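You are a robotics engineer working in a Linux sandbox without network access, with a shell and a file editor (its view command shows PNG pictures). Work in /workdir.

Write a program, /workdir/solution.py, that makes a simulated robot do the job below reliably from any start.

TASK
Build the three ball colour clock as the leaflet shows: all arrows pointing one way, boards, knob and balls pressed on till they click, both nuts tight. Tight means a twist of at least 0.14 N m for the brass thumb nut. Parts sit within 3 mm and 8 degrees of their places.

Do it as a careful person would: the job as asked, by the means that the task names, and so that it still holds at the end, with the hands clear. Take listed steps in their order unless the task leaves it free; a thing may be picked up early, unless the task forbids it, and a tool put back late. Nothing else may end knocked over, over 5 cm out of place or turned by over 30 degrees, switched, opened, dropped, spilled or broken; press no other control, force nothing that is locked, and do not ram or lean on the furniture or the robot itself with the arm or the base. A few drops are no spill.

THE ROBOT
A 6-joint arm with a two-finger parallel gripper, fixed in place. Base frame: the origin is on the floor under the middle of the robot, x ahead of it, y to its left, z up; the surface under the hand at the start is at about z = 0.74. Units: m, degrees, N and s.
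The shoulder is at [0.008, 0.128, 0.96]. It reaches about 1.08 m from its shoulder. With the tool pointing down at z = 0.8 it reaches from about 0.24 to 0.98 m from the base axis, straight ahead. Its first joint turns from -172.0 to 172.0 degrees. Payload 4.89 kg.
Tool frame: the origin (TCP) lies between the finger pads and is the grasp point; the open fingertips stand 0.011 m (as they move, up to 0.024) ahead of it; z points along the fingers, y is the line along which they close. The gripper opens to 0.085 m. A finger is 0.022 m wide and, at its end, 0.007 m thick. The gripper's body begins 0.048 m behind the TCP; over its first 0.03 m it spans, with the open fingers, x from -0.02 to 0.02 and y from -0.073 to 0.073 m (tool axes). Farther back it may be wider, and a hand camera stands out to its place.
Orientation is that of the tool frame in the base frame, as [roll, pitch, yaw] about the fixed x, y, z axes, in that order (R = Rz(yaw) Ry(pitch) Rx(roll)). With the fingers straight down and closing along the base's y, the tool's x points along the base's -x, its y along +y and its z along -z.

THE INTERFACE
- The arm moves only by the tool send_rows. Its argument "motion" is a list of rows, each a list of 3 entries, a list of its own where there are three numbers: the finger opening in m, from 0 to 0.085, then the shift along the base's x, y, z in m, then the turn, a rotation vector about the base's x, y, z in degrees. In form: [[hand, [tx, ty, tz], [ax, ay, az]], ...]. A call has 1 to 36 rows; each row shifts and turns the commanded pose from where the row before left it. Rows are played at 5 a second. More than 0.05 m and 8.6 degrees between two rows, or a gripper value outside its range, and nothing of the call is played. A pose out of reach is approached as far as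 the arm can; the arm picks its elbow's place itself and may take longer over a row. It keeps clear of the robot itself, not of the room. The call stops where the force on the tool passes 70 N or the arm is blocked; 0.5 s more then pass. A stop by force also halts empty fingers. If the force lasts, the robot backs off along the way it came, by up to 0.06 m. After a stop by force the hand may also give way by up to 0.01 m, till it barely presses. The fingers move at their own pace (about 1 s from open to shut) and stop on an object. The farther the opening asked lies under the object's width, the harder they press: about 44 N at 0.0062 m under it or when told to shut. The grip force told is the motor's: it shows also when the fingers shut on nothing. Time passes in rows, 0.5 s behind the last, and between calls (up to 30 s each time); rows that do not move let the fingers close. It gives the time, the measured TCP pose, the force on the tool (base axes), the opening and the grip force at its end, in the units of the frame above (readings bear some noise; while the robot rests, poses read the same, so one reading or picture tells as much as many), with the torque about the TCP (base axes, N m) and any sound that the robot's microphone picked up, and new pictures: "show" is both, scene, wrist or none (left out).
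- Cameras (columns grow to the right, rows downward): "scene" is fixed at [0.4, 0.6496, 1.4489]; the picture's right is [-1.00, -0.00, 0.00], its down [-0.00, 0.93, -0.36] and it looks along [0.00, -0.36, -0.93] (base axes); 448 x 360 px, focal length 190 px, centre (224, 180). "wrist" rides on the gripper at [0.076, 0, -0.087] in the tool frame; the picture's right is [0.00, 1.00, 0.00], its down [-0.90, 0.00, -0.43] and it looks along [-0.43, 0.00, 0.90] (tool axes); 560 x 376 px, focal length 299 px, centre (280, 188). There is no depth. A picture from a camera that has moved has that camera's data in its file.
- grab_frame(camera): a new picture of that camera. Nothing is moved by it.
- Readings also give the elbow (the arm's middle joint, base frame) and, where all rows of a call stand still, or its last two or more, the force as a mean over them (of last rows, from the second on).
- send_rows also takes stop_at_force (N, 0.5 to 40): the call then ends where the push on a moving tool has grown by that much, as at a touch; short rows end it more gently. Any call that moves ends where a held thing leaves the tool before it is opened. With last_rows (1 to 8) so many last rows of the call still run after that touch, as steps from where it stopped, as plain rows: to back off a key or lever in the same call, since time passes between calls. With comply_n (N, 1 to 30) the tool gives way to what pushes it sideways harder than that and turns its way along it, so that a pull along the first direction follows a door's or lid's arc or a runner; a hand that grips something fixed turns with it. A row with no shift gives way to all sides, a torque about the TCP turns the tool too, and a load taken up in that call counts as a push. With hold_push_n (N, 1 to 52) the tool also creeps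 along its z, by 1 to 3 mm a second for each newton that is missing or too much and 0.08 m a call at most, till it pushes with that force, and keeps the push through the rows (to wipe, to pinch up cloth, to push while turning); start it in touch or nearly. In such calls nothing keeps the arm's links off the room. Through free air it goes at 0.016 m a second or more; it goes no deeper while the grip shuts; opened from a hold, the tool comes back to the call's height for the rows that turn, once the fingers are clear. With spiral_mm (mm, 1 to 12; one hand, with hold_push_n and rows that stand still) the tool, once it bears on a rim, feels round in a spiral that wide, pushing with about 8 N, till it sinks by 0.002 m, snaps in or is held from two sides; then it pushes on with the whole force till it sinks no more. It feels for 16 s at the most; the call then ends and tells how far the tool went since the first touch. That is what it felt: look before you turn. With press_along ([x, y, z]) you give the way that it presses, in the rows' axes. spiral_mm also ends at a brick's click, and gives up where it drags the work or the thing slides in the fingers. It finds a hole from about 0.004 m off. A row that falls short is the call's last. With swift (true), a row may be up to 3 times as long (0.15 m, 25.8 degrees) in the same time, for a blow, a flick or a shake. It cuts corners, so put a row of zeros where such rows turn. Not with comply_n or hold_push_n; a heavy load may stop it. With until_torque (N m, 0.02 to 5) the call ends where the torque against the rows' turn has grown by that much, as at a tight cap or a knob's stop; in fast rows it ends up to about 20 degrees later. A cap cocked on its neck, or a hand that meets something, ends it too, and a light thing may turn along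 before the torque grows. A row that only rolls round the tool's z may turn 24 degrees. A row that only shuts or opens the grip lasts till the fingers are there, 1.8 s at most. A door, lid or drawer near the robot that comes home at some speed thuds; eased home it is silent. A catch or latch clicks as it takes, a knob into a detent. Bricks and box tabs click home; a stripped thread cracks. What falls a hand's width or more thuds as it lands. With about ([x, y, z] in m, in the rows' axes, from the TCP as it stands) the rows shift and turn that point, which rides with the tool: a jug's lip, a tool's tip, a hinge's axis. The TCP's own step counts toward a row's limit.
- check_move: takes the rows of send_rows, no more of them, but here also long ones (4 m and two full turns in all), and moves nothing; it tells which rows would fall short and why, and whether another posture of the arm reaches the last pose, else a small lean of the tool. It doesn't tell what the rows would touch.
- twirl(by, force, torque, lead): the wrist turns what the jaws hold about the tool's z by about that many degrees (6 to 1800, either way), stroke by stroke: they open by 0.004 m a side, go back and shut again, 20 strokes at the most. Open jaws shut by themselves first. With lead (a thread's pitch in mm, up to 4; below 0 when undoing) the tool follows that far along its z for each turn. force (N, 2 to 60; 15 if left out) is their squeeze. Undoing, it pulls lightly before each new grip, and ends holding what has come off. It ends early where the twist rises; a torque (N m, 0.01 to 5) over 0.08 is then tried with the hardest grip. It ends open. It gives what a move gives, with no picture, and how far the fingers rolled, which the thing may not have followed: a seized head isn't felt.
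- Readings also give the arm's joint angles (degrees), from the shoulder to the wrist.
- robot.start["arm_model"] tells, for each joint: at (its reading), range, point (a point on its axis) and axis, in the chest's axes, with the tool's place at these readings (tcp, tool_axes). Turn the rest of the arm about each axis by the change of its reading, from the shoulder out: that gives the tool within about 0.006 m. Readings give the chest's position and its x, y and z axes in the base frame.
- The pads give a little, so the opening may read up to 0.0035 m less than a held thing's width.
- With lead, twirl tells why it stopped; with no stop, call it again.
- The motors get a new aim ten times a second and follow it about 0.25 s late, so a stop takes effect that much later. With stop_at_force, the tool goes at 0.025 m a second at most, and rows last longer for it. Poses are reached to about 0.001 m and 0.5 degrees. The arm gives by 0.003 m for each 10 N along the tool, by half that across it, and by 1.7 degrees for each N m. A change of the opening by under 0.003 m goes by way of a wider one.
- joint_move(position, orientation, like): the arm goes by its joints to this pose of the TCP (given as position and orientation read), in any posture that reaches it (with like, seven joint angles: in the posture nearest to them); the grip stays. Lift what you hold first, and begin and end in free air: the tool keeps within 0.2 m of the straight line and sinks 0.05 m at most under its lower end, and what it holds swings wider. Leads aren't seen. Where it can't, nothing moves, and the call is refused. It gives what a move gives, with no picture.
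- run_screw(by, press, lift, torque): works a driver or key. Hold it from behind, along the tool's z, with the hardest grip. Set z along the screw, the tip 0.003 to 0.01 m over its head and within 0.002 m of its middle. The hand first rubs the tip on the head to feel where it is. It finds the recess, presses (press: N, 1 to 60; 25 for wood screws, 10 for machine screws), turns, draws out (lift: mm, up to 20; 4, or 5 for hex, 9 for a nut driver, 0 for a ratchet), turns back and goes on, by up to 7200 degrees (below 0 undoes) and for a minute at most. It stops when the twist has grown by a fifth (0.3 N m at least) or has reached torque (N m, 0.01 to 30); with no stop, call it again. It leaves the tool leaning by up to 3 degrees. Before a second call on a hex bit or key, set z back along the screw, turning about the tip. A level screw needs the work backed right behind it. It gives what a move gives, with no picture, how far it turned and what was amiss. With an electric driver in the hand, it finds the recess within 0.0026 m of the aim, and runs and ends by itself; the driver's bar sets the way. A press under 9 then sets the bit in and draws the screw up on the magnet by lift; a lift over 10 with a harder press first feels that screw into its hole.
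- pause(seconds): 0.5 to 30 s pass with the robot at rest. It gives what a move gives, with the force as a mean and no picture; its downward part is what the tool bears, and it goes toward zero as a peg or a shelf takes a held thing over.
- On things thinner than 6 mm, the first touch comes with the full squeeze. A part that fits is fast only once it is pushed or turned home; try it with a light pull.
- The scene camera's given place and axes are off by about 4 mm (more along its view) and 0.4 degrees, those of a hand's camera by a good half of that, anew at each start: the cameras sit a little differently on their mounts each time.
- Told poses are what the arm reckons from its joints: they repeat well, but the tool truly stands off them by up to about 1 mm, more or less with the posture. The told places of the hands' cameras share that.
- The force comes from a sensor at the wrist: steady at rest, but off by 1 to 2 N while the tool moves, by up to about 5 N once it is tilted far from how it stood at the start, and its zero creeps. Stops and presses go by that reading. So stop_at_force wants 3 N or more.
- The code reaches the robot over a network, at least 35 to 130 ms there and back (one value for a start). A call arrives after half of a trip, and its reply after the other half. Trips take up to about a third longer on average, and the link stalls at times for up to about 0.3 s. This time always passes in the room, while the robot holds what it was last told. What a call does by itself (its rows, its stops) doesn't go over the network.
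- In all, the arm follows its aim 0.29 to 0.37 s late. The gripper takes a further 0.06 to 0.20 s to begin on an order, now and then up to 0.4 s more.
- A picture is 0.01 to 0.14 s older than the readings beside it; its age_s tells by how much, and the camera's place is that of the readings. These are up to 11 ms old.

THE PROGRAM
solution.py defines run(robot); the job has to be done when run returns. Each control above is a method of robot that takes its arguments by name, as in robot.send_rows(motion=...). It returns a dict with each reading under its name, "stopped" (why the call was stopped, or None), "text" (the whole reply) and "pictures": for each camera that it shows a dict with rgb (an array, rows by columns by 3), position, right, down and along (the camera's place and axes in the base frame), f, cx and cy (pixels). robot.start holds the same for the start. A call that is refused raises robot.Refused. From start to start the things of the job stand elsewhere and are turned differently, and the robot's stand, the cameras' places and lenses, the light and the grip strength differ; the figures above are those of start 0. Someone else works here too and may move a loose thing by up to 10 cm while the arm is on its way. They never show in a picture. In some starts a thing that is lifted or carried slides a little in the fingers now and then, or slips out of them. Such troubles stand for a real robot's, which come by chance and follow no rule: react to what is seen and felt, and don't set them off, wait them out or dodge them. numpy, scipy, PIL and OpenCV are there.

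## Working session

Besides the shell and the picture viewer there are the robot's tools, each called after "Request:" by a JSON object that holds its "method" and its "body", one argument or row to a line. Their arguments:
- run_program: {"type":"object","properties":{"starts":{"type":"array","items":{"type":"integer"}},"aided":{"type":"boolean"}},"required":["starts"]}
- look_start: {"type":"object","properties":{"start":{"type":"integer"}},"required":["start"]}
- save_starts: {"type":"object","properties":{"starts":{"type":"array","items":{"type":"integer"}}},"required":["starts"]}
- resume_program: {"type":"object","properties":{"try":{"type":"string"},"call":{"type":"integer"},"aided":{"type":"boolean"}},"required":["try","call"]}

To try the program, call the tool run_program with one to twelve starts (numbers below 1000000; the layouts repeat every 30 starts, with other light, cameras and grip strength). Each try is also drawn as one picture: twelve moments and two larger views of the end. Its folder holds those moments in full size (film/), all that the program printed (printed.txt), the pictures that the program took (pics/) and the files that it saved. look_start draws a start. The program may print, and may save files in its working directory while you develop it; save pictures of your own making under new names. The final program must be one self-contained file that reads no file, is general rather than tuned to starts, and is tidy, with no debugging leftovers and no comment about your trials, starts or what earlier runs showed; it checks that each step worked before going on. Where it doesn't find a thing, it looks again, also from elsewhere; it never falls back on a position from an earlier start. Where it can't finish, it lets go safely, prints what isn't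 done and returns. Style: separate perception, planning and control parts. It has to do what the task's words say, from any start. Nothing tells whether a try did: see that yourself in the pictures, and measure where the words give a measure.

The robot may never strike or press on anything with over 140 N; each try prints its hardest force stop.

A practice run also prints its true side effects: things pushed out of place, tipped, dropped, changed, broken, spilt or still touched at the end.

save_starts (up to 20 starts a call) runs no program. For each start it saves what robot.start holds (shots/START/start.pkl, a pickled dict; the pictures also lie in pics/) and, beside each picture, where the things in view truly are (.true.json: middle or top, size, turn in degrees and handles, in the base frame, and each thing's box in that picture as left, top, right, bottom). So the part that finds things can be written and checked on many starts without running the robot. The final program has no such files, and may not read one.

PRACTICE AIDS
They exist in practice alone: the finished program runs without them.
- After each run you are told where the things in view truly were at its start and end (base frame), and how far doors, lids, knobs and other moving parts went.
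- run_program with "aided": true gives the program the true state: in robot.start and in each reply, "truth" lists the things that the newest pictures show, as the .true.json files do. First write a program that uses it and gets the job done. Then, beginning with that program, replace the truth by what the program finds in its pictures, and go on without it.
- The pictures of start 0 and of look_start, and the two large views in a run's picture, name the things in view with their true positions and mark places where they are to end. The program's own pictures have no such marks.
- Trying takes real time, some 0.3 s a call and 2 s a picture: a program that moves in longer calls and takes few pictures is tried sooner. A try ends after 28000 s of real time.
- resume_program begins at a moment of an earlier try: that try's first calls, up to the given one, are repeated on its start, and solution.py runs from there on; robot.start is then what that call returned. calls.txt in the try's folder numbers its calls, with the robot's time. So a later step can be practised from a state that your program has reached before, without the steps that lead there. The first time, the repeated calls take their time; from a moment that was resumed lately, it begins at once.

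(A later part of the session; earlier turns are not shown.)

```bash
cd /workdir && ls -la src dev && wc -l src/* dev/*.py
```

```text
dev:
total 220
drwxr-xr-x 2 agent agent 4096 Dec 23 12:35 .
drwxr-xr-x 8 agent agent 4096 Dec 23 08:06 ..
-rw-r--r-- 1 agent agent 2678 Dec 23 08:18 arm0.py
-rw-r--r-- 1 agent agent 2138 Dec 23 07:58 base.py
-rw-r--r-- 1 agent agent  762 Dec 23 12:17 cache0.pkl
-rw-r--r-- 1 agent agent  762 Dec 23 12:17 cache1.pkl
-rw-r--r-- 1 agent agent  762 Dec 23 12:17 cache10.pkl
-rw-r--r-- 1 agent agent  762 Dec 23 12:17 cache14.pkl
-rw-r--r-- 1 agent agent  762 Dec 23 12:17 cache15.pkl
-rw-r--r-- 1 agent agent  762 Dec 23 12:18 cache16.pkl
-rw-r--r-- 1 agent agent  762 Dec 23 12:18 cache19.pkl
-rw-r--r-- 1 agent agent  762 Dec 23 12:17 cache2.pkl
-rw-r--r-- 1 agent agent  762 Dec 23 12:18 cache22.pkl
-rw-r--r-- 1 agent agent  762 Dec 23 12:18 cache29.pkl
-rw-r--r-- 1 agent agent  762 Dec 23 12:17 cache3.pkl
-rw-r--r-- 1 agent agent  762 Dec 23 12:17 cache4.pkl
-rw-r--r-- 1 agent agent  762 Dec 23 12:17 cache7.pkl
-rw-r--r-- 1 agent agent  762 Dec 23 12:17 cache9.pkl
-rw-r--r-- 1 agent agent 1253 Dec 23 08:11 cal10.pkl
-rw-r--r-- 1 agent agent 1176 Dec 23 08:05 cal15.pkl
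-rw-r--r-- 1 agent agent 1253 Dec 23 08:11 cal26.pkl
-rw-r--r-- 1 agent agent 2197 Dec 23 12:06 d1.py
-rw-r--r-- 1 agent agent 1883 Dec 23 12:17 data.py
-rw-r--r-- 1 agent agent  471 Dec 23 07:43 e1.py
-rw-r--r-- 1 agent agent 1789 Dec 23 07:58 e2.py
-rw-r--r-- 1 agent agent 1652 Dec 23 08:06 e3.py
-rw-r--r-- 1 agent agent  885 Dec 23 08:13 e4.py
-rw-r--r-- 1 agent agent 1747 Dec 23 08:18 e5.py
-rw-r--r-- 1 agent agent  394 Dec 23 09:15 e6.py
-rw-r--r-- 1 agent agent 1530 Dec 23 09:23 e7.py
-rw-r--r-- 1 agent agent  749 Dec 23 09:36 e8.py
-rw-r--r-- 1 agent agent  832 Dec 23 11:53 e9.py
-rw-r--r-- 1 agent agent  914 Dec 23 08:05 lib.py
-rw-r--r-- 1 agent agent 1341 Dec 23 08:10 m2.py
-rw-r--r-- 1 agent agent 1129 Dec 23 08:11 m3.py
-rw-r--r-- 1 agent agent 3209 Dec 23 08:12 m4.py
-rw-r--r-- 1 agent agent 3940 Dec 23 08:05 meas.py
-rw-r--r-- 1 agent agent 1013 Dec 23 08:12 o1.txt
-rw-r--r-- 1 agent agent 1004 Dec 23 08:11 o2.txt
-rw-r--r-- 1 agent agent  803 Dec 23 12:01 s1.py
-rw-r--r-- 1 agent agent  697 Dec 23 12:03 s2.py
-rw-r--r-- 1 agent agent 1558 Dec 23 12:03 s3.py
-rw-r--r-- 1 agent agent  319 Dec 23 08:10 t.py
-rw-r--r-- 1 agent agent  887 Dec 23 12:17 t1.py
-rw-r--r-- 1 agent agent 1370 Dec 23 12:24 t2.py
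-rw-r--r-- 1 agent agent 1967 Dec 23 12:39 t3.py
-rw-r--r-- 1 agent agent 1797 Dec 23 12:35 t4.py
-rw-r--r-- 1 agent agent  537 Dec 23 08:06 t_kin.py
-rw-r--r-- 1 agent agent 1145 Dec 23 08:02 u.py
-rw-r--r-- 1 agent agent  689 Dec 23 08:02 v1.py
-rw-r--r-- 1 agent agent  722 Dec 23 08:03 v2.py
-rw-r--r-- 1 agent agent  432 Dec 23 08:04 v3.py
-rw-r--r-- 1 agent agent  947 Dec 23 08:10 v4.py
-rw-r--r-- 1 agent agent 4984 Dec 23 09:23 x.py

src:
total 84
drwxr-xr-x 2 agent agent  4096 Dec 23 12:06 .
drwxr-xr-x 8 agent agent  4096 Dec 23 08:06 ..
-rw-r--r-- 1 agent agent  2988 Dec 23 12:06 a_head.py
-rw-r--r-- 1 agent agent  9114 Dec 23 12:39 b_shapes.py
-rw-r--r-- 1 agent agent  5097 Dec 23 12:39 c_kit.py
-rw-r--r-- 1 agent agent  6506 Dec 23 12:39 d_view.py
-rw-r--r-- 1 agent agent  3220 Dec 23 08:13 e_fit.py
-rw-r--r-- 1 agent agent 20934 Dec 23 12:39 f_find.py
-rw-r--r-- 1 agent agent  2883 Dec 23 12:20 g_bench.py
-rw-r--r-- 1 agent agent  7372 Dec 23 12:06 h_kin.py
-rw-r--r-- 1 agent agent  2339 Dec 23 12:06 k_arm.py
   109 src/a_head.py
   214 src/b_shapes.py
    89 src/c_kit.py
   124 src/d_view.py
    68 src/e_fit.py
   378 src/f_find.py
    69 src/g_bench.py
   133 src/h_kin.py
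    55 src/k_arm.py
    55 dev/arm0.py
    38 dev/base.py
    36 dev/d1.py
    31 dev/data.py
    11 dev/e1.py
    36 dev/e2.py
    28 dev/e3.py
    16 dev/e4.py
    29 dev/e5.py
     8 dev/e6.py
    26 dev/e7.py
    14 dev/e8.py
    14 dev/e9.py
    15 dev/lib.py
    14 dev/m2.py
    16 dev/m3.py
    32 dev/m4.py
    60 dev/meas.py
    15 dev/s1.py
    12 dev/s2.py
    23 dev/s3.py
     5 dev/t.py
    14 dev/t1.py
    23 dev/t2.py
    28 dev/t3.py
    27 dev/t4.py
     6 dev/t_kin.py
    22 dev/u.py
    15 dev/v1.py
    13 dev/v2.py
    10 dev/v3.py
    16 dev/v4.py
    76 dev/x.py
  2023 total
```

```bash
cd /workdir && cat src/a_head.py src/b_shapes.py src/c_kit.py
```

```text
"""Builds the three ball colour clock with a one-armed robot.

The file has five parts: the kit's drawing, perception, planning, control and the job itself.
Lengths are in metres and angles in degrees, except in the drawings, which are in millimetres.
"""
import functools
import itertools

import cv2
import numpy as np
from scipy import ndimage
from scipy.spatial.transform import Rotation

MM = 0.001
X, Y, Z = np.eye(3)


# ======================================================================== geometry

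def unit(v):
    v = np.asarray(v, float)
    return v / np.maximum(np.linalg.norm(v, axis=-1, keepdims=True), 1e-12)


def turn(vector):
    """The rotation matrix of a rotation vector in degrees."""
    return Rotation.from_rotvec(np.asarray(vector, float), degrees=True).as_matrix()


def turn_vector(R):
    return Rotation.from_matrix(R).as_rotvec(degrees=True)


def turn_between(a, b):
    """The shortest rotation that takes direction a to direction b."""
    axis = np.cross(a, b)
    if np.linalg.norm(axis) < 1e-9:
        axis = np.cross(a, X if abs(a[0]) < 0.9 else Y)
    return turn(unit(axis) * angle(a, b))


def angle(a, b):
    return float(np.degrees(np.arccos(np.clip(unit(a) @ unit(b), -1, 1))))


def heading(v):
    return float(np.degrees(np.arctan2(v[1], v[0])))


def level(yaw):
    """The level unit vector with this heading."""
    return np.array([np.cos(np.radians(yaw)), np.sin(np.radians(yaw)), 0.0])


def wrap(a):
    return (a + 180.0) % 360.0 - 180.0


def gap(a, b):
    """The distance between two points, seen from above."""
    return float(np.hypot(a[0] - b[0], a[1] - b[1]))


class Pose:
    """A rigid placement: the columns of R are the axes, p is the origin."""

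    def __init__(self, R=None, p=(0, 0, 0)):
        self.R = np.eye(3) if R is None else np.array(R, float)
        self.p = np.array(p, float)

    def __matmul__(self, other):
        return Pose(self.R @ other.R, self.R @ other.p + self.p)

    def __call__(self, points):
        return np.asarray(points, float) @ self.R.T + self.p

    def local(self, points):
        return (np.asarray(points, float) - self.p) @ self.R

    def inverse(self):
        return Pose(self.R.T, -self.R.T @ self.p)

    def shifted(self, d):
        return Pose(self.R, self.p + d)

    def turned(self, R, about=None):
        about = self.p if about is None else about
        return Pose(R @ self.R, about + R @ (self.p - about))

    def toward(self, other, share):
        return Pose(turn(share * turn_vector(other.R @ self.R.T)) @ self.R, self.p + share * (other.p - self.p))

    def apart(self, other):
        """The distance and the angle between two poses."""
        return np.linalg.norm(other.p - self.p), np.linalg.norm(turn_vector(other.R @ self.R.T))

    @property
    def yaw(self):
        return heading(self.R[:, 0])

    @property
    def tilt(self):
        return angle(self.R[:, 2], Z)


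def flat_pose(p, yaw=0.0):
    return Pose(turn(Z * yaw), p)


# ======================================================================== the kit's drawing

def stroke(a, b, spacing):
    """Points and tangents along a straight edge, short of its corners."""
    a, b = np.asarray(a, float), np.asarray(b, float)
    n = max(1, int(np.linalg.norm(b - a) / spacing - 0.37))
    share = (np.arange(n) + 1.0) / (n + 1)
    return a + share[:, None] * (b - a), np.tile(unit(b - a), (n, 1))


def ring(centre, radius, spacing, u=X, v=Y):
    n = max(12, int(6.3 * radius / spacing))
    a = (np.arange(n)[:, None] + 0.5) * 2 * np.pi / n
    return centre + radius * (np.cos(a) * u + np.sin(a) * v), np.cos(a) * v - np.sin(a) * u


def spread(a, b, spacing):
    return np.linspace(a, b, int(np.ceil((b - a) / spacing)) + 1)


def outside(beyond):
    """The distance from a solid, below zero inside it, from how far a point is beyond each pair of its faces."""
    return np.linalg.norm(np.maximum(beyond, 0), axis=-1) + np.minimum(beyond.max(-1), 0)


class Block:
    """A box. Every solid gives its edges seen from an eye, where rays hit it, how far points are, and its skin."""

    def __init__(self, x, y, length, width, z0, z1, top=(0, 0, 0), side=None):
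        self.lo = np.array([x - length / 2, y - width / 2, z0]) * MM
        self.hi = np.array([x + length / 2, y + width / 2, z1]) * MM
        self.top = np.array(top, float)
        self.side = 0.6 * self.top if side is None else np.array(side, float)
        self.cache = {}

    def edges(self, eye, spacing):
        if spacing not in self.cache:
            corners = np.array(list(itertools.product(*zip(self.lo, self.hi))))
            self.cache[spacing] = [stroke(corners[i], corners[i | bit], spacing)
                                   for i in range(8) for bit in (1, 2, 4) if not i & bit]
        return self.cache[spacing]

    def hit(self, eye, rays):
        inverse = 1.0 / np.where(np.abs(rays) < 1e-12, 1e-12, rays)
        a, b = (self.lo - eye) * inverse, (self.hi - eye) * inverse
        near, far = np.minimum(a, b), np.maximum(a, b).min(1)
        t = near.max(1)
        on_top = (near[:, 2] == t) & (eye[2] > self.hi[2])
        return np.where((t < far) & (t > 0), t, np.inf), np.where(on_top[:, None], self.top, self.side)

    def distance(self, points):
        return outside(np.maximum(self.lo - points, points - self.hi))

    def skin(self, spacing):
        grid = np.stack(np.meshgrid(*(spread(a, b, spacing) for a, b in zip(self.lo, self.hi))), -1).reshape(-1, 3)
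        return grid[self.distance(grid) > -1e-9]


class Drum:
    """An upright cylinder."""

    def __init__(self, x, y, diameter, z0, z1, top, side=None):
        self.centre, self.radius = np.array([x, y, 0.0]) * MM, diameter / 2 * MM
        self.z0, self.z1 = z0 * MM, z1 * MM
        self.top = np.array(top, float)
        self.side = 0.6 * self.top if side is None else np.array(side, float)

    def edges(self, eye, spacing):
        found = [ring(self.centre + z * Z, self.radius, spacing) for z in (self.z0, self.z1)]
        toward = (eye - self.centre) * [1, 1, 0]
        cos = min(1.0, self.radius / max(np.linalg.norm(toward), 1e-9))
        for sign in (-1, 1):
            out = cos * unit(toward) + sign * np.sqrt(1 - cos * cos) * np.cross(Z, unit(toward))
            foot = self.centre + self.radius * out
            found.append(stroke(foot + self.z0 * Z, foot + self.z1 * Z, spacing))
        return found

    def hit(self, eye, rays):
        o, d = (eye - self.centre)[:2], rays[:, :2]
        a, b = np.maximum((d * d).sum(1), 1e-12), d @ o
        square = b * b - a * (o @ o - self.radius ** 2)
        root = np.sqrt(np.maximum(square, 0))
        dz = np.where(np.abs(rays[:, 2]) < 1e-12, 1e-12, rays[:, 2])
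        t0, t1 = (self.z0 - eye[2]) / dz, (self.z1 - eye[2]) / dz
        wall, cap = (-b - root) / a, np.minimum(t0, t1)
        t = np.maximum(wall, cap)
        met = (square > 0) & (t > 0) & (t < np.minimum((-b + root) / a, np.maximum(t0, t1)))
        return np.where(met, t, np.inf), np.where((cap > wall)[:, None], self.top, self.side)

    def distance(self, points):
        across = np.linalg.norm((points - self.centre)[..., :2], axis=-1) - self.radius
        return outside(np.stack([across, np.maximum(self.z0 - points[..., 2], points[..., 2] - self.z1)], -1))

    def skin(self, spacing):
        return np.vstack([ring(self.centre + z * Z, self.radius, spacing)[0]
                          for z in spread(self.z0, self.z1, spacing)])


class Globe:
    """A sphere about the origin."""

    def __init__(self, diameter, colour):
        self.radius, self.colour = diameter / 2 * MM, np.array(colour, float)

    def edges(self, eye, spacing):
        toward, sin = unit(eye), min(0.99, self.radius / np.linalg.norm(eye))
        u = unit(np.cross(toward, [0.31, 0.83, 0.07]))
        return [ring(toward * self.radius * sin, self.radius * np.sqrt(1 - sin * sin), spacing, u, np.cross(toward, u))]

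    def hit(self, eye, rays):
        b = rays @ eye
        square = b * b - eye @ eye + self.radius ** 2
        t = -b - np.sqrt(np.maximum(square, 0))
        return np.where((square > 0) & (t > 0), t, np.inf), np.tile(self.colour, (len(rays), 1))

    def distance(self, points):
        return np.linalg.norm(points, axis=-1) - self.radius

    def skin(self, spacing):
        return self.radius * unit(Block(0, 0, 30, 30, -15, 15).skin(spacing))


class Mark:
    """A convex patch on a face at height z: a polygon (corners anticlockwise) or a disc (x, y, diameter)."""

    def __init__(self, z, colour, corners=None, disc=None):
        self.z, self.colour = z * MM, np.array(colour, float)
        self.corners = None if corners is None else np.array([[x, y, z] for x, y in corners]) * MM
        self.disc = None if disc is None else (np.array([disc[0], disc[1], z]) * MM, disc[2] / 2 * MM)

    def edges(self, eye, spacing):
        if self.disc:
            return [ring(*self.disc, spacing)]
        return [stroke(a, b, spacing) for a, b in zip(self.corners, np.roll(self.corners, -1, 0))]

    def covers(self, points):
        inside = np.abs(points[:, 2] - self.z) < 1e-6
        if self.disc:
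            return inside & (np.linalg.norm(points - self.disc[0], axis=1) < self.disc[1])
        for a, b in zip(self.corners, np.roll(self.corners, -1, 0)):
            inside &= (b[0] - a[0]) * (points[:, 1] - a[1]) > (b[1] - a[1]) * (points[:, 0] - a[0])
        return inside


def arrow(x0, x1, y, width, z, colour):
    return Mark(z, colour, [(x0, y + width / 2), (x0, y - width / 2), (x1, y)])


def patch(x, y, length, width, z, colour):
    return Mark(z, colour, [(x + i * length / 2, y + j * width / 2) for i, j in ((-1, -1), (1, -1), (1, 1), (-1, 1))])


class Shape:
    """A thing made of solids, with marks on its faces."""

    def __init__(self, solids, marks=(), spacing=1.5):
        self.solids, self.marks, self.spacing = list(solids), list(marks), spacing * MM

    def skin(self):
        return np.vstack([solid.skin(4 * self.spacing) for solid in self.solids])

    def bounds(self):
        return self.skin.min(0), self.skin.max(0)

    @property
    def middle(self):
        return (self.bounds[0] + self.bounds[1]) / 2

    @property
    def size(self):
        return self.bounds[1] - self.bounds[0]

    def distance(self, points, far=0.05):
        """How far points are from the shape; beyond far, only from the box round it."""
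        found = outside(np.maximum(self.bounds[0] - points, points - self.bounds[1]))
        near = found < far
        if near.any():
            found[near] = np.min([solid.distance(points[near]) for solid in self.solids], 0)
        return found

    def edges(self, eye):
        found = [e for piece in self.solids + self.marks for e in piece.edges(eye, self.spacing)]
        return np.vstack([e[0] for e in found]), np.vstack([e[1] for e in found])

    def cast(self, eye, rays):
        """How far each unit ray goes before it hits (inf if it misses), and the colour that it meets."""
        depth, colour = np.full(len(rays), np.inf), np.zeros((len(rays), 3))
        for solid in self.solids:
            t, c = solid.hit(eye, rays)
            nearer = t < depth
            depth[nearer], colour[nearer] = t[nearer], c[nearer]
        points = eye + rays * np.minimum(depth, 9.0)[:, None]
        for mark in self.marks:
            colour[mark.covers(points)] = mark.colour
        return depth, colour


class Group:
    """Things that are fixed together, seen as one shape."""

    def __init__(self, things):
        self.things = things

    def edges(self, eye):
        found = [(t.pose, *t.shape.edges(t.pose.local(eye))) for t in self.things]
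        return np.vstack([pose(p) for pose, p, _ in found]), np.vstack([along @ pose.R.T for pose, _, along in found])

    def cast(self, eye, rays):
        depth, colour = map(np.array, zip(*(t.shape.cast(t.pose.local(eye), rays @ t.pose.R) for t in self.things)))
        return depth.min(0), colour[depth.argmin(0), np.arange(len(rays))]


GROUND = (125, 120, 115)
BLACK, DARK, WHITE, STEEL = (22, 22, 24), (45, 45, 45), (215, 215, 212), (150, 150, 150)
WIDE = 0.085
LENS = Pose(turn(-25.5 * Y) @ turn(90 * Z), [0.0758, 0.0, -0.0874])


def fingertip(opening):
    """How far the fingertips stand ahead of the TCP."""
    swing = (opening / 2 + 0.0005 - 0.0055) / 0.0571
    return 0.0243 - 0.0571 * (1 - np.sqrt(1 - min(swing, 0.9) ** 2)) * 0.95


def finger_shape(opening):
    half, tip = opening / 2 / MM, fingertip(opening) / MM
    solids = [Block(0, 0, 44, 100, -120, -58)]
    for side in (-1, 1):
        solids += [Block(0, side * (half + 4), 22, 8, tip - 38, tip),
                   Block(0, side * (half + 9), 16, 10, tip - 38, tip - 14),
                   Block(0, side * (half + 10), 27, 20, -100, tip - 36),
                   Block(0, side * (half / 2 + 32), 27, 36, -100, tip - 47)]
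    return Shape(solids)


def base_shape():
    headers = [(-35, -32, 59, 41), (60, -32, 23, 19)] + [(x, 30, 21, 15) for x in (-46, 0, 46)]
    solids = [Block(0, 0, 219.4, 124.6, 0, 8.4, BLACK, BLACK), Block(0, 0, 212, 119, 8.4, 10, WHITE, BLACK)]
    solids += [Block(*header, 10, 14.6, BLACK, BLACK) for header in headers]
    solids += [Drum(x, 30, 5.4, 10, 42, (90, 90, 90), (90, 90, 90)) for x in (-96, 96)]
    marks = [arrow(-88, -76.5, -32, 9, 10, DARK), arrow(26.2, 37.7, -32, 9, 10, DARK)]
    return Shape(solids, marks + [arrow(x - 3.8, x + 4.4, 14.5, 5.6, 10, DARK) for x in (-46, 0, 46)], 2.5)


def board_shape(length, width, skirt, colour, solids, marks, spacing):
    plate = [Block(0, 0, length, width, 7.7, 9.3, colour), Block(0, 0, skirt, width, 0, 7.7, BLACK, BLACK)]
    return Shape(plate + solids, marks, spacing)


GREY, WOOD = (130, 132, 138), (175, 138, 100)
BLUE, RED, GREEN, ORANGE, BRASS = (25, 50, 120), (170, 40, 50), (20, 115, 65), (205, 115, 40), (150, 110, 25)
SHAPES = {
    "base": base_shape(),
    "blue": board_shape(69.8, 45.7, 64, BLUE, [Block(20, 0, 12, 12, 9.3, 14, STEEL), Drum(20, 0, 5.5, 14, 24, STEEL)],
                        [arrow(-20, -3, -11.1, 13.4, 9.3, WHITE), patch(-11.7, 8, 30.4, 7, 9.3, DARK)], 1.5),
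    "red": board_shape(31.9, 23.9, 28, RED, [Drum(-7, 0, 12.2, 9.3, 11.4, STEEL, STEEL)],
                       [arrow(2.5, 13.6, -4, 8.9, 9.3, WHITE), patch(7.8, 6, 5.2, 3.9, 9.3, DARK)], 1.0),
    "green": board_shape(30.8, 19.8, 26, GREEN, [Drum(-0.5, 0, 8.3, 9.3, 11.7, WHITE, STEEL)],
                         [arrow(5.7, 14.8, 0, 7.4, 9.3, WHITE), patch(-10.7, 0, 5.1, 6.4, 9.3, DARK)], 1.0),
    "knob": Shape([Drum(0, 0, 17.2, 0, 10, ORANGE), Drum(0, 0, 16.4, 10, 14.5, ORANGE)],
                  [Mark(0, BLACK, disc=(0, 0, 6.5))], 1.0),
    "spacer": Shape([Drum(0, 0, 15.1, 0, 17.8, WHITE)], [Mark(z, DARK, disc=(0, 0, 6.5)) for z in (0, 17.8)], 1.0),
    "nut": Shape([Drum(0, 0, 21.1, 4.2, 14, BRASS), Drum(0, 0, 12, 0, 4.2, BRASS)],
                 [Mark(z, BLACK, disc=(0, 0, 6)) for z in (0, 14)], 1.0),
    "bar": Shape([Block(0, 0, 216, 38, 0, 5, BLACK, BLACK)]
                 + [Drum(x, 0, d, z0, z1, top, STEEL) for x in (-46, 0, 46)
                    for d, z0, z1, top in ((9.4, 5, 11, STEEL), (6, 11, 14, WHITE))], [], 2.0),
    "ball": Shape([Globe(39.7, WHITE)], [], 1.5),
    "mat": Shape([Block(0, 0, 640, 280, 0, 8, GREY), Drum(305, 125, 10, 8, 11, STEEL)]
                 + [Block(x, -80, 10, 60, 8, 18, WOOD) for x in (-70, 70)]
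                 + [Drum(x, y, 9, 8, 15, WOOD) for x, y in ((175, 85), (255, 85), (215, 10))], [], 6.0),
    "page": Shape([Block(0, 148.5, 420, 297, -2, 0, WHITE)], [], 8.0),
    "leaflet": Shape([Block(0, 148.5, 424, 300, -12, 1), Block(0, 90, 424, 180, -172, 1)], [], 8.0),
    "back": Shape([Block(0, 400, 1200, 500, 0, 275)], [], 50.0),
    "wall": Shape([Block(675, 0, 200, 2000, -100, 900)], [], 100.0),
}
BOARDS, ROUND = ("red", "blue", "green"), ("knob", "spacer", "nut")
SMALL = BOARDS + ROUND + ("ball",)
TABLE_HEIGHT, MAT_TOP, LEAFLET_LEAN = 0.74, 0.008, 63.0


class Step:
    """A part's seat on its host, how far over the seat it first meets the host, and whether it clicks home."""

    def __init__(self, name, kind, host, seat, entry, clicks):
        self.name, self.kind, self.host, self.clicks = name, kind, host, clicks
        self.seat, self.entry = flat_pose(np.array(seat) * MM), entry * MM


SIDES = (("left", -1), ("right", 1))
ROW = (("left", -46), ("middle", 0), ("right", 46))
LEAFLET = ([Step("red board", "red", "base", (60, -32, 10), 7, True),
            Step("blue board", "blue", "base", (-35, -32, 10), 7, True)]
           + [Step(name + " green board", "green", "base", (x, 30, 10), 7, True) for name, x in ROW]
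           + [Step("knob", "knob", "blue", (20, 0, 14.5), 9.5, True)]
           + [Step(name + " spacer", "spacer", "base", (96 * side, 30, 10), 33, False) for name, side in SIDES]
           + [Step("bar", "bar", "base", (0, 30, 28), 15, False)]
           + [Step(name + " nut", "nut", "base", (96 * side, 30, 33), 10, False) for name, side in SIDES]
           + [Step(name + " ball", "ball", "bar", (x, 0, 24.5), 9.5, True) for name, x in ROW])
```

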